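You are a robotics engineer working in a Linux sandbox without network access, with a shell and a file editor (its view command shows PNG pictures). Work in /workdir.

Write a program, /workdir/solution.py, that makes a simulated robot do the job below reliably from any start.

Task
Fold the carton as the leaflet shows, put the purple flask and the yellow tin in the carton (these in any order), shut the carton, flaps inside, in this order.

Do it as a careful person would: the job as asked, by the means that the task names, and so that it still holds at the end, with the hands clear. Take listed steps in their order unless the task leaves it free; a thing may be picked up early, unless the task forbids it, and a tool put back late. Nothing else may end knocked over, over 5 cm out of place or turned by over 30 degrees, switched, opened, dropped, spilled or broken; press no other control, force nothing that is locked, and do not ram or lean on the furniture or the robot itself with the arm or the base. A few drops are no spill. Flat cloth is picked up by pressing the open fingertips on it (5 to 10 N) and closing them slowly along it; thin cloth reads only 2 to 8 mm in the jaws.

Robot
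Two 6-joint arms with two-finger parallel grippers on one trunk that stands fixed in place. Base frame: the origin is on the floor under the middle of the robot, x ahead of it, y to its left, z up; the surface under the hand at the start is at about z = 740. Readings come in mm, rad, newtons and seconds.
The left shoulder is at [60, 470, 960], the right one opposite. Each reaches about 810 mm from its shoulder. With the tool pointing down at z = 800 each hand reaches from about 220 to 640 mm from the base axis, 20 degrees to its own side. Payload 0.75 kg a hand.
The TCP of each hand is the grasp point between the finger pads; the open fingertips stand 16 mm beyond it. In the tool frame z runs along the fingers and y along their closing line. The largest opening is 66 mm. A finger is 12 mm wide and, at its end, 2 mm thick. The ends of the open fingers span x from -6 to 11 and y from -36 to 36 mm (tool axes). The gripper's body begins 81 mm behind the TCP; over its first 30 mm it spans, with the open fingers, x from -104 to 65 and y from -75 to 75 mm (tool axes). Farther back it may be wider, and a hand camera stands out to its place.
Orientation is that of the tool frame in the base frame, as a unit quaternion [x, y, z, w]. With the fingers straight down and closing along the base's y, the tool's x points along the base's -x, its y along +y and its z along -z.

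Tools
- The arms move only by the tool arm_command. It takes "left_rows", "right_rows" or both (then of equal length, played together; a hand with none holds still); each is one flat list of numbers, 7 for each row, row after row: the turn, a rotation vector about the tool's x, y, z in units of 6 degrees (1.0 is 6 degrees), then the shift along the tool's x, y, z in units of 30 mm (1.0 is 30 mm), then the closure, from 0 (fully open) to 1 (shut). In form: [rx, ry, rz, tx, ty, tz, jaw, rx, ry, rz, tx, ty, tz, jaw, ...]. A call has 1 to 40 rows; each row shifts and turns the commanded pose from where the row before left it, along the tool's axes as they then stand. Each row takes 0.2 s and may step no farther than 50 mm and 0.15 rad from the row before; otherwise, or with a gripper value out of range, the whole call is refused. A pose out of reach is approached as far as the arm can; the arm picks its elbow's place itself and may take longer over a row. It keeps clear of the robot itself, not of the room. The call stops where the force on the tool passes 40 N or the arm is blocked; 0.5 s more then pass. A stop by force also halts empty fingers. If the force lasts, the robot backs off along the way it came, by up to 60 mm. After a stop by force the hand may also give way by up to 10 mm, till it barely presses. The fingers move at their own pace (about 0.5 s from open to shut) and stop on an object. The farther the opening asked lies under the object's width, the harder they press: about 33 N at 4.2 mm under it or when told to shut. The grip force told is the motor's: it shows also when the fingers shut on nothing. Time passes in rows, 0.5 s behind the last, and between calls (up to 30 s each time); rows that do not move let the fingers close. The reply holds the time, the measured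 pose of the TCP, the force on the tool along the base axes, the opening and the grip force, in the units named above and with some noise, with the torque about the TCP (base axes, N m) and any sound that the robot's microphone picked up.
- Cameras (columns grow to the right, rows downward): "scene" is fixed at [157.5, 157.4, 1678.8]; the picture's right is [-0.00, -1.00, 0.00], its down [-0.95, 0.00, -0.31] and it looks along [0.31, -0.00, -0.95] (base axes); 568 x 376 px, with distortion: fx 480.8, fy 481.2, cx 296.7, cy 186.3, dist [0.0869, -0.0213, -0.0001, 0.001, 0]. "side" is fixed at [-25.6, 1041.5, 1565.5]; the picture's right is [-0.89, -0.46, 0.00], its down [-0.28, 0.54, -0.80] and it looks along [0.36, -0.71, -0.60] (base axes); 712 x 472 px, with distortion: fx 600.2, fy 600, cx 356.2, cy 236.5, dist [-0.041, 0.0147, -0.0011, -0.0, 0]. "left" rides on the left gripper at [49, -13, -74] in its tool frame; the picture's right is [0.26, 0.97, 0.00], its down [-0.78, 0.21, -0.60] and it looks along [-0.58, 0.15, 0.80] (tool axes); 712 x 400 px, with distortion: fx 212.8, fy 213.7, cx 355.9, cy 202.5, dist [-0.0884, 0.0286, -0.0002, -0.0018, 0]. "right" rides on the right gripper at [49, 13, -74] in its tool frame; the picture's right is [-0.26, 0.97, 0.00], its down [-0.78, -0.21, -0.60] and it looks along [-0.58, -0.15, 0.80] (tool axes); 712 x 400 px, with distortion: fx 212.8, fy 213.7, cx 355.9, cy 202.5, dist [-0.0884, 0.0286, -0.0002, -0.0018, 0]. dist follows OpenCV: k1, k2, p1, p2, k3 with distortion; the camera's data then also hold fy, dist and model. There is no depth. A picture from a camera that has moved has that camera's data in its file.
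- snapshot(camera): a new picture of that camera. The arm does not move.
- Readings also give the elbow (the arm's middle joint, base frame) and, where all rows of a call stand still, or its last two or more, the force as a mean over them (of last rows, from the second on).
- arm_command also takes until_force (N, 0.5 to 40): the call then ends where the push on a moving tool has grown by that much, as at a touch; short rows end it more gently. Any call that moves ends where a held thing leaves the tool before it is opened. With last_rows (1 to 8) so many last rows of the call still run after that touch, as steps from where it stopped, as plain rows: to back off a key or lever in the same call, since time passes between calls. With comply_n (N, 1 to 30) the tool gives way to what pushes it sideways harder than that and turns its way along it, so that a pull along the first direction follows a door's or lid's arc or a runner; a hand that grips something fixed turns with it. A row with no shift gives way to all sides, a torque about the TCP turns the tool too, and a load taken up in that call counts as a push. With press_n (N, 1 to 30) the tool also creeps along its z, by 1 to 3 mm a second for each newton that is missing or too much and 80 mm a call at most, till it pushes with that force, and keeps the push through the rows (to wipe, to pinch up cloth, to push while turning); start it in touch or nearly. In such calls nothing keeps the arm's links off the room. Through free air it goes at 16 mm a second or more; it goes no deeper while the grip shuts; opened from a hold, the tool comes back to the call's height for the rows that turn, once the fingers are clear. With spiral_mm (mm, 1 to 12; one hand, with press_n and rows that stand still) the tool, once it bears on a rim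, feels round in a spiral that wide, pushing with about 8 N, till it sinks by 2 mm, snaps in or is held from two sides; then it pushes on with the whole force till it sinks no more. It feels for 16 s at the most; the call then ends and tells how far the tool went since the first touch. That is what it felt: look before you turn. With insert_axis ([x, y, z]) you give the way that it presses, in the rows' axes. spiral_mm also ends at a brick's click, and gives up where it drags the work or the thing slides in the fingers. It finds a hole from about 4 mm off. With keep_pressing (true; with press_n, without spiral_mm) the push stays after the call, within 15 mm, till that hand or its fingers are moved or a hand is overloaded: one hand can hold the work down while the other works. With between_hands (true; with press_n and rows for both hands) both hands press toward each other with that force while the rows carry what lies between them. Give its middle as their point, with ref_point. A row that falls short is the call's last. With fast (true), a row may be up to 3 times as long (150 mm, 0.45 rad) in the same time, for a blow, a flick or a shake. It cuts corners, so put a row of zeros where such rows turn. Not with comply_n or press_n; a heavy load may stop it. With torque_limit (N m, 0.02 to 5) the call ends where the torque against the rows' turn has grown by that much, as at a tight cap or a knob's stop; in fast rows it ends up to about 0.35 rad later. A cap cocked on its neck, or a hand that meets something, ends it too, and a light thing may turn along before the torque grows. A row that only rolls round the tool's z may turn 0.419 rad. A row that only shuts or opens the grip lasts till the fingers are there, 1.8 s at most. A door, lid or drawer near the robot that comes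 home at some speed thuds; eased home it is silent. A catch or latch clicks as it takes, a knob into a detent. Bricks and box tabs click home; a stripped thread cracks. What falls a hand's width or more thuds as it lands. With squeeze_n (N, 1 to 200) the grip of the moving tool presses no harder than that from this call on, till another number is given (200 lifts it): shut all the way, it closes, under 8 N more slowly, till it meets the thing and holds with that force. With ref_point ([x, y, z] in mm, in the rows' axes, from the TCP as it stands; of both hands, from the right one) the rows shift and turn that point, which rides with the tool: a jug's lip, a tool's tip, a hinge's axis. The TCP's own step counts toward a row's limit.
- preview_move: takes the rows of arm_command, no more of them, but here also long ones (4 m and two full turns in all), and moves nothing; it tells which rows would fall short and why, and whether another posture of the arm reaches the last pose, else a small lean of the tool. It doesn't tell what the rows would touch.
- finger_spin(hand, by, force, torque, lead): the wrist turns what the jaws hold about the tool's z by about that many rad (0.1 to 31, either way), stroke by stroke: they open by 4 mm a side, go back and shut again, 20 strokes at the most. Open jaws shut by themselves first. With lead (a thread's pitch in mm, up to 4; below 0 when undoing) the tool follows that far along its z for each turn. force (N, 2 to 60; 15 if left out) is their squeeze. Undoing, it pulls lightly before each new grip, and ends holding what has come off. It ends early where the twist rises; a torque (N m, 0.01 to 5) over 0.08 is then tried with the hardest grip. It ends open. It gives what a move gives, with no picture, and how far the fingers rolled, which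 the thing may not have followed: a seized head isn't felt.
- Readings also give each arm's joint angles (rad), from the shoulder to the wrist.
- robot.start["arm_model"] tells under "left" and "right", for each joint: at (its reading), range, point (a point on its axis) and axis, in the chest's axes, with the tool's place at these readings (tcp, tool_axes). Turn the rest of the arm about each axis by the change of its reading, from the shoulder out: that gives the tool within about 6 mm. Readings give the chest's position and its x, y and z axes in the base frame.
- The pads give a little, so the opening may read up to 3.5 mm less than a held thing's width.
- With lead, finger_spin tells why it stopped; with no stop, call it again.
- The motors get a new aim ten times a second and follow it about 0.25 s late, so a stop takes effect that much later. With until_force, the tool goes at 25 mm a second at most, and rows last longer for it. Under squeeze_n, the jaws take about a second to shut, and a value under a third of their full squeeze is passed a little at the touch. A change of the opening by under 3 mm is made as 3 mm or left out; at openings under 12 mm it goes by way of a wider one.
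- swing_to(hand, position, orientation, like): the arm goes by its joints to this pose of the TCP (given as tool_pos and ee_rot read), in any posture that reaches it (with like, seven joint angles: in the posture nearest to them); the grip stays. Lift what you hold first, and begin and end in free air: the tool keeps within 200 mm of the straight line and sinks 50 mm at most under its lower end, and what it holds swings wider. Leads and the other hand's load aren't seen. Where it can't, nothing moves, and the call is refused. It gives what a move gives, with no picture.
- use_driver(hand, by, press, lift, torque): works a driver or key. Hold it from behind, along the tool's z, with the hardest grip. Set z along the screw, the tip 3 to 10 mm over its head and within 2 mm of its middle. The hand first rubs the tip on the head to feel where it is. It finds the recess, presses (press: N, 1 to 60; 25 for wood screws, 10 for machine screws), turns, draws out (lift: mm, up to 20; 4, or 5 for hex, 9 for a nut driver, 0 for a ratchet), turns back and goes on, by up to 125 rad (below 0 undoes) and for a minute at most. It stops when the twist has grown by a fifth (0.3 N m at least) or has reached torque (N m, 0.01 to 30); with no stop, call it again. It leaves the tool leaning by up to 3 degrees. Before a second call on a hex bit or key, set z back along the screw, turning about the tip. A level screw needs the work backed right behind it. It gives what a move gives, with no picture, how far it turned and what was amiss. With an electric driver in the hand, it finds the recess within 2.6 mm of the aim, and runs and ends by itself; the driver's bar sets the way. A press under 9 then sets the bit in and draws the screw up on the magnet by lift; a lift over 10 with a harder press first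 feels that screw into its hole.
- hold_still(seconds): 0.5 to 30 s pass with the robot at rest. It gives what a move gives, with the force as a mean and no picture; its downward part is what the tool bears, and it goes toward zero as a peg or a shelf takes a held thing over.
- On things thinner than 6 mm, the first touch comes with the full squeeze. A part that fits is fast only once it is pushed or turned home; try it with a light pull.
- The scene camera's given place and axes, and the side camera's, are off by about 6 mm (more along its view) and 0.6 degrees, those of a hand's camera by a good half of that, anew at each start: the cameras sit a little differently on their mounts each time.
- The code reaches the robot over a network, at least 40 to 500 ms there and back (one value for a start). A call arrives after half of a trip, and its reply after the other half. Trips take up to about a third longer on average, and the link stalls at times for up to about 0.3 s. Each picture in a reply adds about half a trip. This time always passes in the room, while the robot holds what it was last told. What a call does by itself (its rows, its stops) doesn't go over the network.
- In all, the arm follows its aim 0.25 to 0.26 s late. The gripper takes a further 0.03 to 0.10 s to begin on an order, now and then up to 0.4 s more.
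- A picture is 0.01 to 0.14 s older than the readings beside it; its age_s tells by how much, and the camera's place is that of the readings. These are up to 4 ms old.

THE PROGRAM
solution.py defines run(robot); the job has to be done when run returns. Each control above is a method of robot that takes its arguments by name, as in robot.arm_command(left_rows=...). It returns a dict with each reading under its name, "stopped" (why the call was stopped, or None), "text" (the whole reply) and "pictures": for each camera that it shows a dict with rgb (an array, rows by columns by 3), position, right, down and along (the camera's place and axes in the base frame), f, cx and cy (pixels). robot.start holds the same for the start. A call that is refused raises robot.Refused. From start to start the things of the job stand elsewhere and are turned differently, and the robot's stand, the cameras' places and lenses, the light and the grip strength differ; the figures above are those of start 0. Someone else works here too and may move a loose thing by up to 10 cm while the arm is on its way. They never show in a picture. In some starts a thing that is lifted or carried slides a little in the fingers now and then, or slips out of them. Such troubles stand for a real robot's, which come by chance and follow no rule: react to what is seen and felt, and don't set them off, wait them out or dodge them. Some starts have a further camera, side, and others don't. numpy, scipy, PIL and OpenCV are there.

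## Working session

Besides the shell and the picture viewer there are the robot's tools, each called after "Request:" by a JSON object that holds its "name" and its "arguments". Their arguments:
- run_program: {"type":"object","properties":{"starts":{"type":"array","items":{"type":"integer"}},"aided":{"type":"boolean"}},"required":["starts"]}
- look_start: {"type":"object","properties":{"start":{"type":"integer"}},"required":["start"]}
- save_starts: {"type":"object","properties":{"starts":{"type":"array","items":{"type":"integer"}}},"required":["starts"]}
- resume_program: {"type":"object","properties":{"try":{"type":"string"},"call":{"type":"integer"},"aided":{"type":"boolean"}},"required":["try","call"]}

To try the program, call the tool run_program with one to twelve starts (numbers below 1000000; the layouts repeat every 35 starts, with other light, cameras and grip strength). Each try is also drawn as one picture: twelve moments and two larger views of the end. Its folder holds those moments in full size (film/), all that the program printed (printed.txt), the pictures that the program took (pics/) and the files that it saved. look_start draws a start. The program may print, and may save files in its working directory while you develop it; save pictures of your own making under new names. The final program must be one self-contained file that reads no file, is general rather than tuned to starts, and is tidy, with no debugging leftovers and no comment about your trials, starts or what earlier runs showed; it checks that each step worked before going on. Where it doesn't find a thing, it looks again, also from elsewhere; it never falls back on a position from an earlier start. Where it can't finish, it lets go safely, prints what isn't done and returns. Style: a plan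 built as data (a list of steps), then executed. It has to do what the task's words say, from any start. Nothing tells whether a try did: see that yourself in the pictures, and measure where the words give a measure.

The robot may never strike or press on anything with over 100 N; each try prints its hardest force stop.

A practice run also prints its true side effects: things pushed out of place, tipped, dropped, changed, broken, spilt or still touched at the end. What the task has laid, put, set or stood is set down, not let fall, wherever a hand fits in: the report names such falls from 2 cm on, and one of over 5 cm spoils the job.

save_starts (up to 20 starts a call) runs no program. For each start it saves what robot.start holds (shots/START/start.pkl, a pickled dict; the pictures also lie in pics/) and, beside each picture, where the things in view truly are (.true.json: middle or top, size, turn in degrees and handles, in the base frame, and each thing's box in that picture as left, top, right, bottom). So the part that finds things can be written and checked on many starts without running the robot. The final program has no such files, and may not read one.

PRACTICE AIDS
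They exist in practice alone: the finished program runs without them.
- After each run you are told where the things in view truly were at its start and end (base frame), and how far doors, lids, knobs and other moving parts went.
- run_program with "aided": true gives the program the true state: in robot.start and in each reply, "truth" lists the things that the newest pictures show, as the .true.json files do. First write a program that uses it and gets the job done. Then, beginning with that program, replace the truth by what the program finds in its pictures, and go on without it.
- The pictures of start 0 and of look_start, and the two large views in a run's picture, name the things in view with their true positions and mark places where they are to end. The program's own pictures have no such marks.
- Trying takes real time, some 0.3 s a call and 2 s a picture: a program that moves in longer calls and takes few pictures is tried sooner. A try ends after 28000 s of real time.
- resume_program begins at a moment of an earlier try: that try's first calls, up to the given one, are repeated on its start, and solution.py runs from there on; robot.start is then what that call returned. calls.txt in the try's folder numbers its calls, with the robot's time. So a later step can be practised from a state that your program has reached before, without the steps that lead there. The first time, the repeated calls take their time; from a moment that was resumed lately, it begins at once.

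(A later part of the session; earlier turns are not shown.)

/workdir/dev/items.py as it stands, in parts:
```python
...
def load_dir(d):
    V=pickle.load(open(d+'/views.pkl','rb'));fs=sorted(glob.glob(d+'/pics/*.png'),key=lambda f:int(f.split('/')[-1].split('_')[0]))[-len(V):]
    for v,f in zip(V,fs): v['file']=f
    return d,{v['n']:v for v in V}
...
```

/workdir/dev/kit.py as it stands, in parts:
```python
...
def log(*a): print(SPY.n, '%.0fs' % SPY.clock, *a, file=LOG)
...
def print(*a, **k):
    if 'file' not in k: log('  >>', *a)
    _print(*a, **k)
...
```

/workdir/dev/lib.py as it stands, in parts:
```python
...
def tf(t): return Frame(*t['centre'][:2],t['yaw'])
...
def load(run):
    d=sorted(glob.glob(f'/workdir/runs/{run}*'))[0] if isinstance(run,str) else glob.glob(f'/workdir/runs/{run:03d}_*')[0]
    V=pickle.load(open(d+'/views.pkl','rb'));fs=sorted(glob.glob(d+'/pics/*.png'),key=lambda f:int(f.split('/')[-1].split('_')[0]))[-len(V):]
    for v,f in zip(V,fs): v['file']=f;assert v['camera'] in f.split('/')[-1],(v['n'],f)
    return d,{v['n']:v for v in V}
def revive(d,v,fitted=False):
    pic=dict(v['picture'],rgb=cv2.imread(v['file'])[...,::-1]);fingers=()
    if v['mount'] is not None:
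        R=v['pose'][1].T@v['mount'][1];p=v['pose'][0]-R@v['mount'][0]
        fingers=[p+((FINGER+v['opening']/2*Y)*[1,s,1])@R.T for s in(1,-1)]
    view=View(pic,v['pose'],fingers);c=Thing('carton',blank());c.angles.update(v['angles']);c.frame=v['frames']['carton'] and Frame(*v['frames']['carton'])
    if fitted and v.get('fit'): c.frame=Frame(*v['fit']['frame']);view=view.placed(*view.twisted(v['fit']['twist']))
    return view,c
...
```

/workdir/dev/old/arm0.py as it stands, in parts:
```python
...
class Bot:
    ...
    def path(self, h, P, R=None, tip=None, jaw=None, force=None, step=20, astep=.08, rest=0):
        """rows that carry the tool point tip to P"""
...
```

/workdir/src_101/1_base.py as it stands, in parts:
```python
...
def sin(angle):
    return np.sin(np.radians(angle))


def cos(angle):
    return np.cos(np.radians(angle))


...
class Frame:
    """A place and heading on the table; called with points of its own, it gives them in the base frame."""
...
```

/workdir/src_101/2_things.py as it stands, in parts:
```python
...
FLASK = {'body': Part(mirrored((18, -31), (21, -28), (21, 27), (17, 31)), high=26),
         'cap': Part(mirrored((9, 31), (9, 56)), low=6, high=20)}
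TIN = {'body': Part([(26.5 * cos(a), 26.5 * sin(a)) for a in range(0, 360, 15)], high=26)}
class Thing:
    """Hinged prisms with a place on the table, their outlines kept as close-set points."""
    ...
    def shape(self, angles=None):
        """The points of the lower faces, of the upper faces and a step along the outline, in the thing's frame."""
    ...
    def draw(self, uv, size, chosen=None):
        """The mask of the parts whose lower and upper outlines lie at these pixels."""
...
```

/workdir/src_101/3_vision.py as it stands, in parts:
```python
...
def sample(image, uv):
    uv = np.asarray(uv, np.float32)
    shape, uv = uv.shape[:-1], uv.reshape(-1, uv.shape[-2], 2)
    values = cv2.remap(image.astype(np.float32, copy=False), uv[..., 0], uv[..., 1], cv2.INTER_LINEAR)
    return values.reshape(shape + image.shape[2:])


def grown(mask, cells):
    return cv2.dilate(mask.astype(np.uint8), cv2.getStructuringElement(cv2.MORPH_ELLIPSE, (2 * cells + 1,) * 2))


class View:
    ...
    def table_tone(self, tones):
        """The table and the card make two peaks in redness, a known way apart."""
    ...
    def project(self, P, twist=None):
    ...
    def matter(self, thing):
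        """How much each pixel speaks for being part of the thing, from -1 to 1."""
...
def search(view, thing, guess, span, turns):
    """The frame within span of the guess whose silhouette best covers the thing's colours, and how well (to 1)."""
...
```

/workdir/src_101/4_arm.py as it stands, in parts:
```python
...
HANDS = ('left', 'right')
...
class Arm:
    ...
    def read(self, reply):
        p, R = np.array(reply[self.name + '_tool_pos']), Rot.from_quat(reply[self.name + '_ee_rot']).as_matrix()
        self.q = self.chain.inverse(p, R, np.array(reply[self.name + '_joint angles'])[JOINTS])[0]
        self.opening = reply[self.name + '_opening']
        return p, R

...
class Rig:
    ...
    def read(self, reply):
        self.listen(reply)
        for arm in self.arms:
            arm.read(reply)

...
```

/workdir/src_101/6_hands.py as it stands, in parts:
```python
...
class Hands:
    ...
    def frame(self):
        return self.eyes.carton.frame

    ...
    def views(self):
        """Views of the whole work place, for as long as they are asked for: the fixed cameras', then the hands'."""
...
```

View /workdir/tmp/s.png

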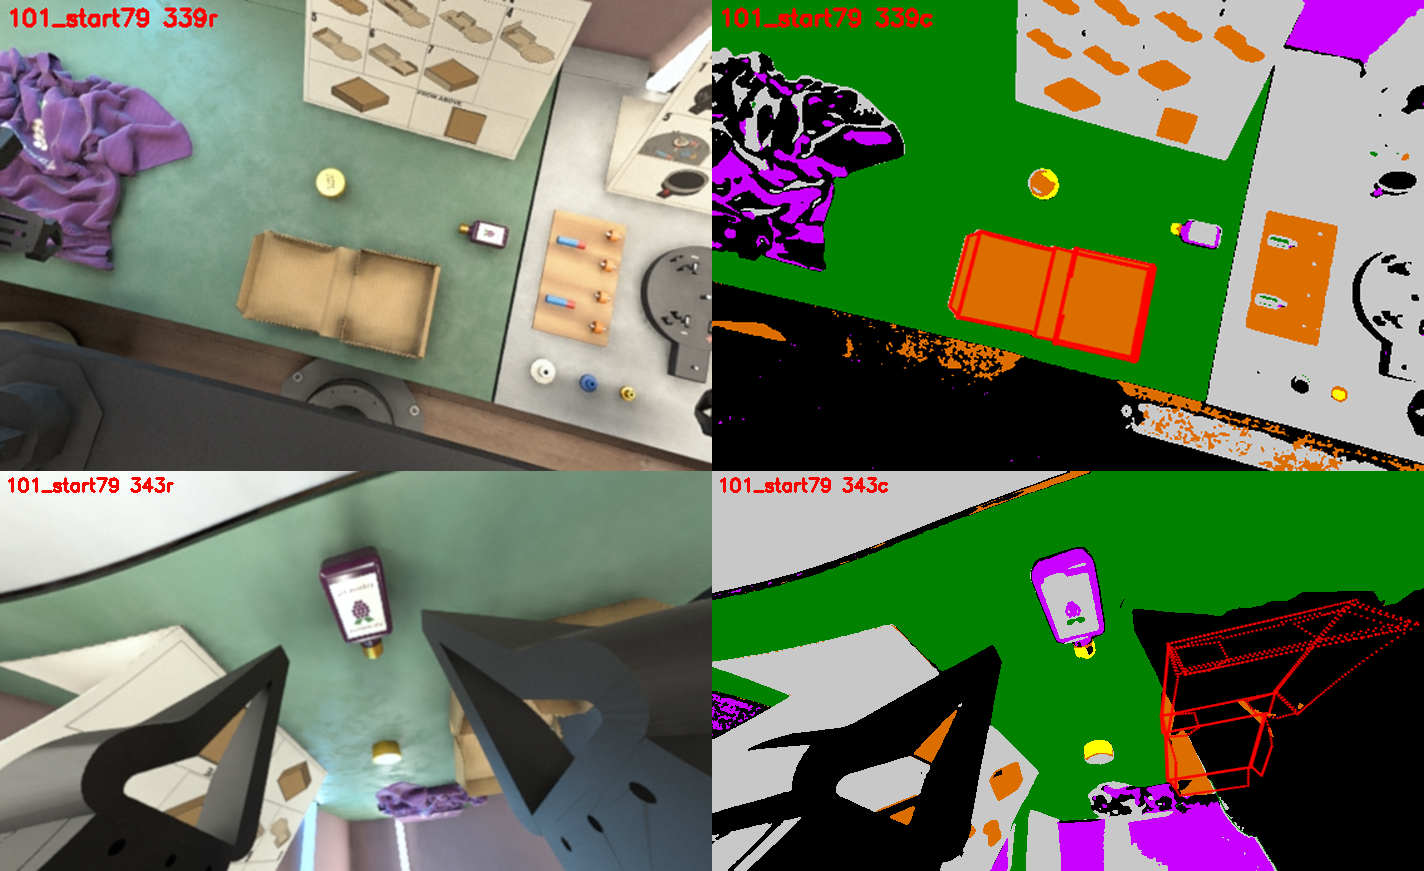

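```bash
cd /workdir; cat dev/items.py dev/lib.py; cat dev/kit.py | head -150; ls shots | tr '\n' ' '
```

```text
"""items.py : replays the finding of tin and flask on all recorded views that show them"""
exec(open('/workdir/dev/lib.py').read())
import os
def cases():
    for d in sorted(glob.glob('/workdir/runs/069_*')+glob.glob('/workdir/runs/08[4-9]_*')+glob.glob('/workdir/runs/09*')):
        if not os.path.exists(d+'/views.pkl') or not os.path.exists(d+'/state0.pkl'): continue
        try: _,V=load(d.split('/')[-1]) if False else load_dir(d)
        except Exception as e: print(d,e);continue
        for l in open(d+'/log.txt'):
            w=l.split()
            if len(w)>4 and w[2]=='spot' and w[4]!='carton' and int(w[0]) in V:
                yield d,V[int(w[0])],w[4]+' '+w[5],l
def load_dir(d):
    V=pickle.load(open(d+'/views.pkl','rb'));fs=sorted(glob.glob(d+'/pics/*.png'),key=lambda f:int(f.split('/')[-1].split('_')[0]))[-len(V):]
    for v,f in zip(V,fs): v['file']=f
    return d,{v['n']:v for v in V}
if __name__=='__main__':
  seen=set();rows=[]
  for d,v,name,l in cases():
    t=v['truth'].get(name)
    if not t: continue
    key=(d,v['camera'],name,tuple(np.round(np.array(t['centre'])/10))) if v['camera'] not in HANDS else (d,v['n'])
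    if key in seen: continue
    seen.add(key)
    view,c=revive(d,v);th=Thing(name,TIN if name=='yellow tin' else FLASK);T=tf(t)
    if name=='purple flask': T=Frame(*T(0,-12,0)[:2],T.yaw)
    guess,span=(Frame(450,0),300) if v['camera'] not in HANDS else (T.moved(12,-9),110 if np.hypot(T.x-c.frame.x,T.y-c.frame.y)>80 else 70)
    turns,fine=([0],[0]) if name=='yellow tin' else (range(0,360,6),range(-5,6))
    f,s=search(view,th,search(view,th,guess,span,turns)[0],8,fine)
    e=np.hypot(f.x-T.x,f.y-T.y);rows.append((s,e,d.split('/')[-1],v['n'],v['camera'],name,wrapped(f.yaw-T.yaw)*(name!='yellow tin')))
  print(len(rows))
  for r in sorted(rows):
    if r[0]<.62 or r[1]>10 or abs(r[-1])>6: print('%.2f %.0f'%r[:2],*r[2:-1],'%.0f'%r[-1])
  for cam in('scene','side','left','right'):
    for n in('yellow tin','purple flask'):
      s=[r[0] for r in rows if r[4]==cam and r[5]==n]
      if s: print(cam,n,len(s),np.percentile(s,[0,10,50]))
import sys,pickle,glob,json,time
for f in sorted(glob.glob('/workdir/src/[1-9]_*.py')): exec(compile(open(f).read(),f,'exec'))
sys.path.insert(0,'/workdir/dev')
from sheet import sheet
np.set_printoptions(suppress=True,precision=2,linewidth=200)
def shot(st):
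    d=pickle.load(open(f'/workdir/shots/{st}/start.pkl','rb'));T={}
    for f in glob.glob(f'/workdir/shots/{st}/pics/*.true.json'):
        t=json.load(open(f)); t=t if isinstance(t,list) else t['things']
        for x in t: T[x['name']]=x
    return d,T
def tf(t): return Frame(*t['centre'][:2],t['yaw'])
def overlay(view,thing,frame,angles=None,twist=None,im=None,col=(0,0,255)):
    if im is None: im=np.clip(view.rgb[...,::-1],0,255).astype(np.uint8).copy()
    for u in view.project(frame(thing.shape(angles)[1]),twist):
        if abs(u).max()<2000: cv2.circle(im,tuple(np.round(u*8).astype(int).tolist()),5,col,-1,cv2.LINE_AA,3)
    return im
def classes(v):
    im=np.zeros((*v.size,3),np.uint8)
    for m,c in((v.pale,(200,200,200)),(v.table,(0,130,0)),(v.card,(0,110,220)),(v.yellow,(0,255,255)),(v.purple,(255,0,200))): im[m]=c
    return im
def load(run):
    d=sorted(glob.glob(f'/workdir/runs/{run}*'))[0] if isinstance(run,str) else glob.glob(f'/workdir/runs/{run:03d}_*')[0]
    V=pickle.load(open(d+'/views.pkl','rb'));fs=sorted(glob.glob(d+'/pics/*.png'),key=lambda f:int(f.split('/')[-1].split('_')[0]))[-len(V):]
    for v,f in zip(V,fs): v['file']=f;assert v['camera'] in f.split('/')[-1],(v['n'],f)
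    return d,{v['n']:v for v in V}
def revive(d,v,fitted=False):
    pic=dict(v['picture'],rgb=cv2.imread(v['file'])[...,::-1]);fingers=()
    if v['mount'] is not None:
        R=v['pose'][1].T@v['mount'][1];p=v['pose'][0]-R@v['mount'][0]
        fingers=[p+((FINGER+v['opening']/2*Y)*[1,s,1])@R.T for s in(1,-1)]
    view=View(pic,v['pose'],fingers);c=Thing('carton',blank());c.angles.update(v['angles']);c.frame=v['frames']['carton'] and Frame(*v['frames']['carton'])
    if fitted and v.get('fit'): c.frame=Frame(*v['fit']['frame']);view=view.placed(*view.twisted(v['fit']['twist']))
    return view,c
def label(im,t): cv2.putText(im,t,(5,20),0,.6,(0,0,255),2);return im


# ================================================================ development only
import pickle, glob, time, traceback, os
if RESUME and '_' not in RESUME[0]: RESUME = (RESUME[0] + '_' + os.getcwd().split('_')[-1], *RESUME[1:])
NAMES = {'right side': 'far side', 'left side': 'near side', 'right front ear': 'far front ear', 'left front ear': 'near front ear', 'right back ear': 'far back ear', 'left back ear': 'near back ear', 'front wall': 'front', 'wall top': 'top', 'inner wall': 'inner', 'back wall': 'back', 'lid': 'lid', 'right lid wing': 'far wing', 'left lid wing': 'near wing', 'lid flap': 'flap'}
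def ab(n): return ''.join(w[0] for w in n.split()[:-1]) + n.split()[-1]
def fmt(v, d=1): return '(' + ' '.join('%.*f' % (d, x) for x in v) + ')'
def ff(f): return '(%.1f %.1f %.1f)' % (f.x, f.y, f.yaw)
LOG = open('log.txt', 'w', buffering=1)
def log(*a): print(SPY.n, '%.0fs' % SPY.clock, *a, file=LOG)
class Spy:
    def __init__(s, robot):
        s.robot, s.n, s.truth, s.Refused, s.start, s.peak, s.clock, s.shown, s.views = robot, 0, {}, robot.Refused, robot.start, 0, 0, {}, []
        s.note(robot.start)
    def note(s, r):
        for t in r.get('truth') or []: s.truth[NAMES.get(t['name'][7:], t['name'])] = dict(t, n=s.n)
    def __getattr__(s, name):
        def call(**kw):
            try: r = getattr(s.robot, name)(**kw)
            except s.Refused as e: s.n += 1; log('   ! refused', name, str(e)[:200]); raise
            s.n += 1; s.note(r)
            if name == 'snapshot': s.picture = r['pictures'][kw['camera']]; s.camera = kw['camera']
            else:
                s.clock = r['clock']; s.peak = max(s.peak, *[np.linalg.norm(r[h + '_wrist_force']) for h in HANDS])
                for l in r.get('text', '').split('\n'):
                    if l and not l.startswith(('left_', 'right_', 'chest', 'clock', 'stops so far')) and 'joints allow' not in l: log('   !', name, l[:200])
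            return r
        return call
    def frame(s, name='carton'):
        t = s.truth.get(name); return t and Frame(*t['centre'][:2], t['yaw'])
    def changes(s):
        out = []
        for k, t in s.truth.items():
            v = (t['now'],) if k in NAMES.values() else (*t['centre'], t['yaw'], t['tilt']) if k in ('carton', 'yellow tin', 'purple flask') else None
            if v and np.abs(np.array(v) - s.shown.get(k, 0)).max() > 1.5: s.shown[k] = np.array(v); out.append(ab(k) + '=' + ','.join('%.0f' % x for x in v))
        return ' '.join(out)
def felt(a):
    _, R, J, _ = a.chain.forward(a.q); J = (J[:3] + np.cross(J[3:].T, R @ a.tip).T) / 1000; d = np.array([.3, .7, .5, .15, .2, .1])
    return np.linalg.lstsq(J.T / d[:, None], (STIFF * (a.aim - a.q) + a.load) / d, rcond=None)[0]
def wrap(cls, name):
    def deco(fn):
        old = getattr(cls, name); setattr(cls, name, lambda *a, **k: fn(old, *a, **k))
    return deco
@wrap(Rig, 'play')
def _(old, rig, **k):
    moving = [a for a in rig.arms if a.rows]
    try: old(rig, **k)
    finally:
        f = JOB.frame or Frame(0, 0); s = ''
        for a in moving:
            p, R, _ = a.pose(a.q); P = p + R @ (a.tip * [1, a.opening / max(a.gap, 1), 1])
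            if P[2] < TABLE + 200: s += f"{a.name[0]}{fmt(f.local(P), 0)} e{fmt((P - a.wish()) @ f.R, 0)} F{fmt(felt(a) @ f.R, 0)} o{a.opening:.1f}/{min(a.gap, a.clench):.0f} "
        c = SPY.changes()
        if (s or c) and STEP != 1: log(' ', s, c, 'PEAK%.0f' % SPY.peak * int(SPY.peak > 30)); SPY.peak = 0
@wrap(Rig, 'pause')
def _(old, rig, t):
    old(rig, t); log('  held', SPY.changes())
def note_view(eyes, view, arm=None):
    SPY.views.append(dict(n=SPY.n, step=STEP, camera=SPY.camera, picture={k: v for k, v in SPY.picture.items() if k != 'rgb'}, pose=(view.p, view.R), q=arm and arm.q, offset=arm and arm.offset, mount=arm and arm.mount, opening=arm and arm.opening,
        frames={t.name: t.frame and (t.frame.x, t.frame.y, t.frame.yaw) for t in (eyes.carton, eyes.tin, eyes.flask)}, angles=dict(eyes.carton.angles), truth=dict(SPY.truth), measured=[]))
    return view
@wrap(Eyes, 'hand_view')
def _(old, eyes, arm): return note_view(eyes, old(eyes, arm), arm)
@wrap(Eyes, 'fixed_view')
def _(old, eyes, *a): return note_view(eyes, old(eyes, *a))
def against(thing):
    t = SPY.frame(thing.name); f = thing.frame
    if t and thing.name == 'purple flask': t = Frame(*t(0, -12, 0)[:2], t.yaw)
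    return ff(f) + (' err' + fmt((f.x - t.x, f.y - t.y, wrapped(f.yaw - t.yaw) * (thing.name != 'yellow tin'))) if t else '')
@wrap(Eyes, 'follow')
def _(old, eyes, view, doubt, unsure=(), **k):
    r = old(eyes, view, doubt, unsure, **k); SPY.views[-1].update(unsure=unsure, fit=r and dict(frame=(r.frame.x, r.frame.y, r.frame.yaw), twist=r.twist))
    log('  look', SPY.camera, against(eyes.carton), r and f'{r.agreed}/{r.denied} tw{fmt(r.twist[:3])}'); return r
@wrap(Eyes, 'spot')
def _(old, eyes, view, thing, *a):
    r = old(eyes, view, thing, *a); log('  spot', SPY.camera, thing.name, against(thing) if r else 'NOT SEEN'); return r
@wrap(Eyes, 'sight')
def _(old, eyes, arm):
    r = old(eyes, arm)
    if not r: log('  no sighting')
    return r
@wrap(Eyes, 'measure')
def _(old, eyes, view, name, **k):
    r = old(eyes, view, name, **k); t = SPY.truth.get(name); SPY.views[-1]['measured'].append(name)
    log('  measure', name, r, t and ('true %.0f' % t['now'] + '?' * (t['n'] != SPY.n)))
    if TRUE_ANGLES and t: r = eyes.carton.angles[name] = t['now']
    return r
_calibrate = calibrate
def calibrate(arms, sightings, guess):
    f = _calibrate(arms, sightings, guess); log('  calibrated', ff(f), ff(SPY.frame()), *[fmt(np.degrees(a.offset)) + fmt(a.mount[0] - a.given_mount[0]) for a in arms]); return f
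def checkpoint(job, k):
    e = job.eyes; SPY.views and pickle.dump(SPY.views, open('views.pkl', 'wb'))
    pickle.dump(dict(n=SPY.n, truth=SPY.truth, arms=[{k: v for k, v in a.__dict__.items() if k != 'chain'} for a in job.rig.arms], twists=e.twists, free=e.free, angles=e.carton.angles, clicks=job.rig.clicks,
        frames=[t.frame and (t.frame.x, t.frame.y, t.frame.yaw) for t in (e.carton, e.tin, e.flask)]), open(f'state{k}.pkl', 'wb'))
def restore(job, folder, k):
    st = pickle.load(open(f'{folder}/state{k}.pkl', 'rb')); e = job.eyes; SPY.n, SPY.truth = st['n'], st['truth']
    for a, d in zip(job.rig.arms, st['arms']): a.__dict__.update(d)
    e.free, job.rig.clicks = st['free'], st['clicks']; e.twists.update(st.get('twists') or {'scene': st['twist']}); e.carton.angles.update(st['angles'])
    for t, f in zip((e.carton, e.tin, e.flask), st['frames']): t.frame = f and Frame(*f)
_print = print
def print(*a, **k):
    if 'file' not in k: log('  >>', *a)
    _print(*a, **k)
def run(robot):
    global SPY, JOB, STEP
    SPY = Spy(robot); first = 0
    if RESUME: SPY.start = pickle.load(open(f'/workdir/runs/{RESUME[0]}/start.pkl', 'rb'))
    pickle.dump(SPY.start, open('start.pkl', 'wb'))
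    JOB = job = Job(SPY)
    if RESUME: restore(job, '/workdir/runs/' + RESUME[0], RESUME[1]); first = RESUME[-1]
    if type(robot).__name__ == 'Mock': robot.attach(globals())
    try:
        for STEP, step in list(enumerate(PLAN))[first:LAST + 1]:
            checkpoint(job, STEP); log('STEP', STEP, step.name)
            if not attempt(job, step): print('FAILED', STEP, step.name); break
        else: STEP += 1; checkpoint(job, STEP); print('ok to', STEP)
        if type(robot).__name__ != 'Mock': job.park(*job.rig.arms); job.eyes.fixed_view('scene')
        SPY.shown = {}; print('END', SPY.changes())
    except Exception: log(traceback.format_exc()); raise
    finally: pickle.dump(SPY.views, open('views.pkl', 'wb'))
0 1 10 11 12 13 14 15 16 17 18 19 2 3 4 5 6 7 8 9 
```

```bash
cd /workdir; cat > dev/tins.py <<'E'
"""tins.py : colours of the tin's top, and true against best false scores in fixed views"""
import sys;A=sys.argv[1:];sys.argv=sys.argv[:1]
exec(open('/workdir/dev/items.py').read().split("if __name__")[0])
def allviews():
    seen=set()
    for d in sorted(glob.glob('/workdir/runs/069_*')+glob.glob('/workdir/runs/08[4-9]_*')+glob.glob('/workdir/runs/09*')+glob.glob('/workdir/runs/1*')):
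        if not os.path.exists(d+'/views.pkl') or not os.path.exists(d+'/state0.pkl'): continue
        try: _,V=load_dir(d)
        except Exception as e: continue
        for n,v in V.items():
            if v['camera'] in HANDS: continue
            ts=[v['truth'].get(k) for k in('yellow tin','purple flask')]
            if not all(ts) or any(t['n']!=n for t in ts): continue
            key=(d.split('_')[-1],v['camera'],*[tuple(np.round(np.array(t['centre'])/20)) for t in ts])
            if key in seen: continue
            seen.add(key);yield d,v
if __name__=='__main__':
  L=list(allviews());pickle.dump(L,open('/workdir/tmp/fixed.pkl','wb'));print(len(L))
  for d,v in L:
    view,c=revive(d,v);T=tf(v['truth']['yellow tin']);P=T(np.array([(r*cos(a),r*sin(a),26) for r in(6,12,17) for a in range(0,360,20)]))
    uv=view.project(P);g=lambda m:sample(m.astype(np.float32),uv).mean()
    if g(view.yellow)<.7: print(d.split('/')[-1],v['n'],v['camera'],np.median(sample(view.rgb,uv),0).round(),'yellow %.2f card %.2f pale %.2f light %.2f'%(g(view.yellow),g(view.card),g(view.pale),g(view.light)),'card rgb',np.median(view.rgb[view.card],0).round())
E
python3 dev/tins.py
```

```text
225
069_start1 376 scene [253. 249. 215.] yellow 0.00 card 0.02 pale 0.98 light 0.51 card rgb [183. 148. 105.]
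069_start1 408 scene [213. 168. 113.] yellow 0.00 card 1.00 pale 0.00 light 0.12 card rgb [192. 156. 113.]
069_start10 338 scene [254. 247. 166.] yellow 0.44 card 0.66 pale 0.34 light 0.47 card rgb [176. 145. 105.]
069_start10 373 scene [228. 182. 126.] yellow 0.00 card 1.00 pale 0.00 light 0.19 card rgb [179. 150. 115.]
069_start11 354 scene [231. 189. 135.] yellow 0.00 card 1.00 pale 0.00 light 0.11 card rgb [173. 141. 111.]
069_start12 4 scene [257. 257. 255.] yellow 0.00 card 0.04 pale 0.96 light 0.41 card rgb [236. 200. 158.]
069_start2 318 scene [257. 257. 203.] yellow 0.00 card 0.00 pale 1.00 light 0.36 card rgb [231. 182. 129.]
069_start2 350 scene [257. 215. 148.] yellow 0.00 card 1.00 pale 0.00 light 0.17 card rgb [239. 192. 143.]
069_start5 335 scene [208. 164. 109.] yellow 0.00 card 1.00 pale 0.00 light 0.14 card rgb [179. 148. 107.]
069_start6 414 scene [247. 190. 125.] yellow 0.00 card 0.98 pale 0.01 light 0.16 card rgb [215. 171. 122.]
069_start8 294 scene [249. 240. 169.] yellow 0.60 card 1.00 pale 0.00 light 0.39 card rgb [182. 151. 116.]
069_start8 354 scene [223. 182. 137.] yellow 0.00 card 1.00 pale 0.00 light 0.14 card rgb [186. 153. 122.]
069_start9 294 scene [231. 224. 150.] yellow 0.33 card 1.00 pale 0.00 light 0.46 card rgb [151. 127.  94.]
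069_start9 326 scene [189. 159. 115.] yellow 0.02 card 0.79 pale 0.08 light 0.02 card rgb [155. 133. 102.]
084_start0 322 scene [218. 208. 126.] yellow 0.51 card 1.00 pale 0.00 light 0.51 card rgb [147. 125.  90.]
084_start0 328 scene [218. 208. 126.] yellow 0.54 card 1.00 pale 0.00 light 0.52 card rgb [148. 126.  90.]
084_start0 360 scene [178. 149. 103.] yellow 0.00 card 1.00 pale 0.00 light 0.24 card rgb [171. 140. 102.]
084_start12 333 scene [243. 200. 148.] yellow 0.00 card 0.90 pale 0.05 light 0.13 card rgb [231. 187. 146.]
084_start14 340 scene [252. 242. 168.] yellow 0.24 card 0.31 pale 0.69 light 0.36 card rgb [213. 166. 114.]
084_start14 341 side [182. 193. 154.] yellow 0.02 card 0.02 pale 0.39 light 0.20 card rgb [167. 126.  96.]
084_start15 361 scene [210. 175. 125.] yellow 0.00 card 0.84 pale 0.08 light 0.07 card rgb [189. 158. 121.]
084_start16 334 scene [247. 239. 187.] yellow 0.00 card 0.55 pale 0.45 light 0.47 card rgb [181. 147. 106.]
084_start16 366 scene [218. 174. 121.] yellow 0.00 card 0.90 pale 0.03 light 0.08 card rgb [188. 151. 113.]
084_start17 333 scene [249. 232. 148.] yellow 0.46 card 1.00 pale 0.00 light 0.48 card rgb [170. 138. 101.]
084_start17 365 scene [215. 170. 120.] yellow 0.00 card 1.00 pale 0.00 light 0.19 card rgb [172. 142. 110.]
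084_start18 337 scene [215. 171. 120.] yellow 0.00 card 1.00 pale 0.00 light 0.13 card rgb [194. 157. 118.]
084_start19 371 scene [213. 178. 128.] yellow 0.00 card 0.86 pale 0.07 light 0.07 card rgb [208. 172. 128.]
084_start19 401 scene [215. 179. 130.] yellow 0.00 card 0.84 pale 0.08 light 0.07 card rgb [208. 172. 129.]
084_start3 326 scene [258. 257. 257.] yellow 0.00 card 0.00 pale 1.00 light 0.31 card rgb [217. 186. 141.]
084_start3 358 scene [257. 218. 159.] yellow 0.00 card 0.88 pale 0.05 light 0.07 card rgb [223. 193. 152.]
084_start4 409 scene [256. 255. 209.] yellow 0.00 card 0.15 pale 0.85 light 0.41 card rgb [204. 165. 116.]
084_start4 441 scene [239. 194. 131.] yellow 0.00 card 0.98 pale 0.00 light 0.11 card rgb [207. 170. 125.]
084_start7 416 scene [249. 239. 170.] yellow 0.00 card 0.91 pale 0.09 light 0.49 card rgb [177. 144. 101.]
084_start7 448 scene [208. 166. 112.] yellow 0.00 card 1.00 pale 0.00 light 0.13 card rgb [182. 148. 107.]
087_start1 340 scene [253. 251. 234.] yellow 0.00 card 0.01 pale 0.99 light 0.53 card rgb [183. 148. 104.]
087_start1 372 scene [215. 169. 113.] yellow 0.00 card 1.00 pale 0.00 light 0.12 card rgb [192. 156. 112.]
087_start10 378 scene [228. 181. 125.] yellow 0.00 card 1.00 pale 0.00 light 0.18 card rgb [179. 149. 115.]
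087_start11 54 side [49. 44. 40.] yellow 0.05 card 0.08 pale 0.01 light -1.33 card rgb [245. 203. 154.]
087_start13 385 scene [238. 186. 126.] yellow 0.00 card 1.00 pale 0.00 light 0.15 card rgb [199. 157. 110.]
087_start14 53 side [183. 192. 141.] yellow 0.22 card 0.03 pale 0.41 light 0.12 card rgb [172. 133. 100.]
087_start14 408 scene [240. 230. 154.] yellow 0.37 card 0.41 pale 0.59 light 0.29 card rgb [211. 164. 113.]
087_start14 441 scene [239. 189. 126.] yellow 0.00 card 1.00 pale 0.00 light 0.11 card rgb [221. 174. 123.]
087_start19 355 scene [215. 179. 127.] yellow 0.00 card 0.86 pale 0.07 light 0.06 card rgb [209. 172. 127.]
087_start2 341 scene [257. 256. 202.] yellow 0.00 card 0.00 pale 1.00 light 0.36 card rgb [231. 182. 129.]
087_start2 376 scene [257. 215. 148.] yellow 0.00 card 0.96 pale 0.01 light 0.13 card rgb [240. 193. 144.]
087_start4 54 side [42. 36. 32.] yellow 0.00 card 0.00 pale 0.00 light -1.69 card rgb [255. 219. 163.]
087_start5 54 side [112. 106.  94.] yellow 0.00 card 0.00 pale 0.06 light -0.53 card rgb [165. 132.  96.]
087_start6 359 scene [245. 190. 124.] yellow 0.00 card 0.99 pale 0.00 light 0.16 card rgb [218. 171. 122.]
087_start8 358 scene [222. 182. 136.] yellow 0.00 card 1.00 pale 0.00 light 0.14 card rgb [185. 152. 121.]
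087_start9 383 scene [191. 160. 115.] yellow 0.02 card 0.85 pale 0.08 light 0.05 card rgb [155. 133. 102.]
090_start35 348 scene [254. 250. 176.] yellow 0.20 card 0.83 pale 0.17 light 0.40 card rgb [190. 158. 113.]
090_start38 54 side [60. 58. 58.] yellow 0.00 card 0.00 pale 0.00 light -0.98 card rgb [205. 178. 135.]
090_start40 335 scene [258. 257. 256.] yellow 0.00 card 0.00 pale 1.00 light 0.56 card rgb [190. 160. 118.]
090_start40 349 scene [257. 257. 256.] yellow 0.00 card 0.02 pale 0.98 light 0.57 card rgb [189. 159. 117.]
090_start40 385 scene [227. 186. 131.] yellow 0.00 card 0.96 pale 0.01 light 0.14 card rgb [213. 173. 129.]
090_start42 54 side [257. 257. 237.] yellow 0.00 card 0.08 pale 0.92 light 0.16 card rgb [256. 239. 193.]
090_start42 314 scene [241. 237. 170.] yellow 0.01 card 1.00 pale 0.00 light 0.24 card rgb [204. 174. 134.]
090_start42 347 scene [236. 205. 151.] yellow 0.00 card 0.98 pale 0.02 light 0.10 card rgb [209. 179. 140.]
090_start47 298 scene [236. 229. 149.] yellow 0.70 card 1.00 pale 0.00 light 0.39 card rgb [180. 151. 118.]
090_start47 330 scene [209. 172. 128.] yellow 0.00 card 0.99 pale 0.00 light 0.10 card rgb [191. 158. 126.]
090_start48 67 scene [250. 239. 160.] yellow 0.49 card 0.97 pale 0.03 light 0.38 card rgb [223. 181. 138.]
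090_start48 352 scene [228. 182. 131.] yellow 0.00 card 1.00 pale 0.00 light 0.14 card rgb [202. 161. 125.]
090_start49 53 side [257. 256. 223.] yellow 0.00 card 0.02 pale 0.90 light 0.43 card rgb [205. 169. 119.]
090_start49 434 scene [237. 188. 121.] yellow 0.00 card 0.98 pale 0.01 light 0.18 card rgb [191. 164. 118.]
090_start50 320 scene [236. 214. 128.] yellow 0.64 card 1.00 pale 0.00 light 0.46 card rgb [168. 135. 101.]
090_start50 355 scene [197. 156. 111.] yellow 0.00 card 0.92 pale 0.01 light 0.09 card rgb [175. 139. 107.]
090_start52 53 side [249. 245. 182.] yellow 0.08 card 0.41 pale 0.59 light 0.26 card rgb [227. 188. 138.]
090_start52 342 scene [258. 253. 243.] yellow 0.00 card 0.00 pale 1.00 light 0.40 card rgb [210. 165. 110.]
090_start52 383 scene [242. 191. 122.] yellow 0.00 card 0.99 pale 0.01 light 0.11 card rgb [218. 174. 119.]
090_start53 53 side [108. 106. 105.] yellow 0.00 card 0.00 pale 0.00 light -0.50 card rgb [203. 174. 134.]
090_start53 469 scene [184. 139.  59.] yellow 0.65 card 0.52 pale 0.48 light -0.09 card rgb [149. 111.  73.]
090_start54 53 side [72. 68. 66.] yellow 0.00 card 0.00 pale 0.00 light -1.05 card rgb [222. 175. 124.]
101_start35 347 scene [254. 250. 172.] yellow 0.29 card 0.91 pale 0.09 light 0.41 card rgb [191. 159. 113.]
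101_start35 380 scene [223. 183. 126.] yellow 0.00 card 1.00 pale 0.00 light 0.12 card rgb [205. 167. 122.]
101_start49 369 scene [237. 188. 122.] yellow 0.00 card 1.00 pale 0.00 light 0.19 card rgb [191. 164. 118.]
101_start51 379 scene [194. 157. 107.] yellow 0.00 card 0.95 pale 0.02 light 0.15 card rgb [163. 135. 101.]
101_start71 456 scene [209. 169. 118.] yellow 0.00 card 0.99 pale 0.01 light 0.14 card rgb [177. 145. 106.]
101_start75 60 scene [252. 246. 169.] yellow 0.59 card 1.00 pale 0.00 light 0.48 card rgb [207. 180. 142.]
101_start75 61 side [53. 52. 52.] yellow 0.00 card 0.00 pale 0.00 light -1.11 card rgb [210. 182. 145.]
101_start75 329 scene [249. 245. 181.] yellow 0.07 card 1.00 pale 0.00 light 0.48 card rgb [171. 147. 112.]
101_start75 362 scene [212. 177. 130.] yellow 0.00 card 1.00 pale 0.00 light 0.19 card rgb [163. 144. 115.]
101_start76 376 scene [215. 179. 125.] yellow 0.00 card 0.99 pale 0.00 light 0.15 card rgb [204. 168. 124.]
101_start79 53 side [258. 257. 245.] yellow 0.00 card 0.10 pale 0.90 light 0.41 card rgb [217. 182. 136.]
101_start79 339 scene [247. 248. 171.] yellow 0.20 card 0.98 pale 0.02 light 0.45 card rgb [183. 155. 112.]
101_start80 53 side [253. 246. 171.] yellow 0.32 card 0.47 pale 0.53 light 0.30 card rgb [249. 209. 155.]
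101_start80 362 scene [237. 190. 131.] yellow 0.00 card 0.99 pale 0.00 light 0.14 card rgb [219. 174. 127.]
101_start81 52 side [86. 77. 69.] yellow 0.00 card 0.09 pale 0.03 light -0.87 card rgb [214. 168. 121.]
101_start81 347 scene [204. 167. 116.] yellow 0.00 card 1.00 pale 0.00 light 0.14 card rgb [171. 144. 109.]
101_start87 53 side [125. 116. 105.] yellow 0.00 card 0.02 pale 0.07 light -0.32 card rgb [177. 150. 116.]
101_start87 385 scene [203. 159. 107.] yellow 0.00 card 1.00 pale 0.00 light 0.22 card rgb [171. 140. 103.]
```

```bash
cd /workdir; cat > dev/scores.py <<'E'
"""scores.py : true against best false scores of tin and flask in fixed views"""
import sys;A=sys.argv[1:];sys.argv=sys.argv[:1]
exec(open('/workdir/dev/items.py').read().split("if __name__")[0])
cv2.setNumThreads(1)
def one(job):
    d,v=job;rows=[]
    if v['step']>=17: return rows
    view,c=revive(d,v)
    for name,parts in(('yellow tin',TIN),('purple flask',FLASK)):
        th=Thing(name,parts);T=tf(v['truth'][name])
        if name=='purple flask': T=Frame(*T(0,-12,0)[:2],T.yaw)
        turns=[0] if name=='yellow tin' else range(0,360,12)
        f,s=search(view,th,T,12,[0])
        m=view.matter(th).copy();m[grown(th.draw(view.project(T(th.shape()[:2])),view.size),5)>0]=-1
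        w=copy.copy(view);w.matter=lambda t:m
        g,sf=search(w,th,Frame(450,0),300,turns)
        rows.append((name,v['camera'],d.split('/')[-1],v['n'],v['step'],s,sf,g.x,g.y,np.hypot(T.x-c.frame.x,T.y-c.frame.y) if c.frame else 999))
    return rows
if __name__=='__main__':
    from multiprocessing import Pool
    rows=sum(Pool(4).map(one,pickle.load(open('/workdir/tmp/fixed.pkl','rb'))),[])
    for name in('yellow tin','purple flask'):
      for cam in('scene','side'):
        R=[r for r in rows if r[:2]==(name,cam)]
        print(name,cam,len(R),'true',np.percentile([r[5] for r in R],[0,5,20,50]),'false',np.percentile([r[6] for r in R],[50,80,95,100]))
        for r in sorted(R,key=lambda r:r[5]-r[6])[:(8 if cam=='scene' else 3)]: print('   ',*r[2:5],'%.2f %.2f at %.0f %.0f, from carton %.0f'%r[5:])
E
nproc; time python3 dev/scores.py
```

```text
2
yellow tin scene 121 true [-0.06  0.37  0.67  0.88] false [0.49 0.5  0.53 0.61]
    084_start19 371 16 -0.06 0.45 at 658 -50, from carton 35
    090_start42 314 16 -0.00 0.50 at 634 174, from carton 33
    084_start19 401 16 -0.05 0.45 at 658 -50, from carton 43
    084_start7 416 15 0.07 0.49 at 636 174, from carton 39
    101_start75 329 16 0.16 0.47 at 664 196, from carton 42
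    084_start16 334 15 0.26 0.49 at 620 218, from carton 38
    101_start79 339 15 0.37 0.54 at 537 -178, from carton 255
    101_start35 347 16 0.41 0.48 at 687 296, from carton 45
yellow tin side 33 true [-0.05 -0.01  0.11  0.79] false [0.45 0.52 0.58 0.6 ]
    090_start54 53 1 0.04 0.54 at 664 160, from carton 212
    101_start87 53 1 0.04 0.50 at 636 290, from carton 215
    090_start38 54 1 -0.04 0.40 at 502 -300, from carton 197
purple flask scene 121 true [-0.07  0.58  0.63  0.67] false [0.49 0.5  0.5  0.51]
    084_start19 401 16 -0.07 0.48 at 471 -216, from carton 45
    084_start19 371 16 -0.07 0.48 at 471 -216, from carton 40
    069_start6 4 0 0.33 0.49 at 444 -243, from carton 999
    069_start1 58 2 0.54 0.48 at 680 150, from carton 351
    087_start1 340 16 0.56 0.47 at 680 152, from carton 345
    084_start3 65 2 0.58 0.49 at 612 129, from carton 269
    087_start1 60 2 0.56 0.47 at 680 152, from carton 349
    084_start3 326 15 0.58 0.48 at 612 129, from carton 274
purple flask side 33 true [0.02 0.03 0.21 0.59] false [0.46 0.49 0.51 0.53]
    090_start49 53 1 0.02 0.51 at 700 -54, from carton 230
    090_start38 54 1 0.02 0.40 at 369 14, from carton 254
    087_start5 54 1 0.11 0.44 at 742 234, from carton 228
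real	0m16.126s
user	0m28.673s
sys	0m2.847s
```

```bash
cd /workdir; cat > dev/shares.py <<'E'
import sys;A=sys.argv[1:];sys.argv=sys.argv[:1]
exec(open('/workdir/dev/items.py').read().split("if __name__")[0])
L=pickle.load(open('/workdir/tmp/fixed.pkl','rb'));rows=[];ims=[]
for d,v in L:
    if v['step']>=17: continue
    view,c=revive(d,v)
    logs=np.log(view.rgb);tones=np.dstack([logs[...,0]-logs[...,1],logs[...,2]-logs[...,1],logs[...,1]]);red,blue,light=np.moveaxis(tones-view.table_tone(tones),2,0)
    lemon=(red>.08)&(red<.25)&(blue<-.08)&(light>.2)
    r=[d.split('/')[-1],v['n'],v['camera']]
    for name,parts,own in(('yellow tin',TIN,view.yellow),('yellow tin',TIN,view.yellow|lemon),('purple flask',FLASK,view.purple)):
        th=Thing(name,parts);T=tf(v['truth'][name])
        if name=='purple flask': T=Frame(*T(0,-12,0)[:2],T.yaw)
        T,s=search(view,th,T,8,[0])
        m=th.draw(view.project(T(th.shape()[:2])),view.size)>0;r+=[own[m].mean()]
    cm=c.draw(view.project(tf(v['truth']['carton'])(c.shape()[:2])),view.size)>0
    r+=[lemon[cm].mean()]
    rows.append(r)
for cam in('scene','side'):
  for k in(3,4,5,6): print(cam,k,np.percentile([r[k] for r in rows if r[2]==cam],[0,3,10,25,50,90,100]))
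for r in sorted([r for r in rows if r[2]=='scene'],key=lambda r:r[4])[:10]: print(r[:3],np.array(r[3:]))
for r in sorted([r for r in rows if r[2]=='scene'],key=lambda r:r[5])[:6]: print(r[:3],np.array(r[3:]))
for r in sorted([r for r in rows if r[2]=='scene'],key=lambda r:-r[6])[:6]: print(r[:3],np.array(r[3:]))
E
python3 dev/shares.py
```

```text
scene 3 [0.   0.04 0.16 0.76 0.95 1.   1.  ]
scene 4 [0.01 0.07 0.64 0.9  0.97 1.   1.  ]
scene 5 [0.08 0.16 0.2  0.23 0.25 0.29 0.33]
scene 6 [0.   0.   0.   0.   0.   0.03 0.33]
side 3 [0.   0.   0.   0.25 0.61 0.98 1.  ]
side 4 [0.   0.   0.   0.32 0.83 0.98 1.  ]
side 5 [0.   0.   0.06 0.16 0.29 0.39 0.41]
side 6 [0.   0.   0.   0.   0.   0.19 0.41]
['090_start52', 342, 'scene'] [0.   0.01 0.23 0.  ]
['084_start3', 326, 'scene'] [0.01 0.03 0.26 0.  ]
['084_start19', 401, 'scene'] [0.04 0.04 0.08 0.  ]
['084_start19', 371, 'scene'] [0.05 0.05 0.08 0.  ]
['090_start40', 335, 'scene'] [0.04 0.09 0.23 0.  ]
['090_start40', 349, 'scene'] [0.04 0.09 0.23 0.  ]
['087_start1', 340, 'scene'] [0.1  0.18 0.19 0.  ]
['069_start12', 4, 'scene'] [0.14 0.22 0.27 0.  ]
['087_start2', 341, 'scene'] [0.16 0.25 0.23 0.01]
['084_start16', 334, 'scene'] [0.09 0.3  0.28 0.01]
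['084_start19', 401, 'scene'] [0.04 0.04 0.08 0.  ]
['084_start19', 371, 'scene'] [0.05 0.05 0.08 0.  ]
['090_start53', 4, 'scene'] [0.99 0.99 0.12 0.  ]
['069_start6', 4, 'scene'] [0.7  0.7  0.15 0.  ]
['090_start53', 332, 'scene'] [0.89 0.91 0.17 0.04]
['069_start6', 58, 'scene'] [0.98 0.98 0.18 0.01]
['069_start2', 4, 'scene'] [0.9  0.99 0.27 0.33]
['069_start2', 63, 'scene'] [0.99 0.99 0.25 0.26]
['069_start2', 57, 'scene'] [1.   1.   0.27 0.21]
['084_start3', 4, 'scene'] [0.99 0.99 0.24 0.07]
['084_start3', 65, 'scene'] [1.   1.   0.26 0.05]
['084_start3', 59, 'scene'] [1.   1.   0.26 0.05]
```

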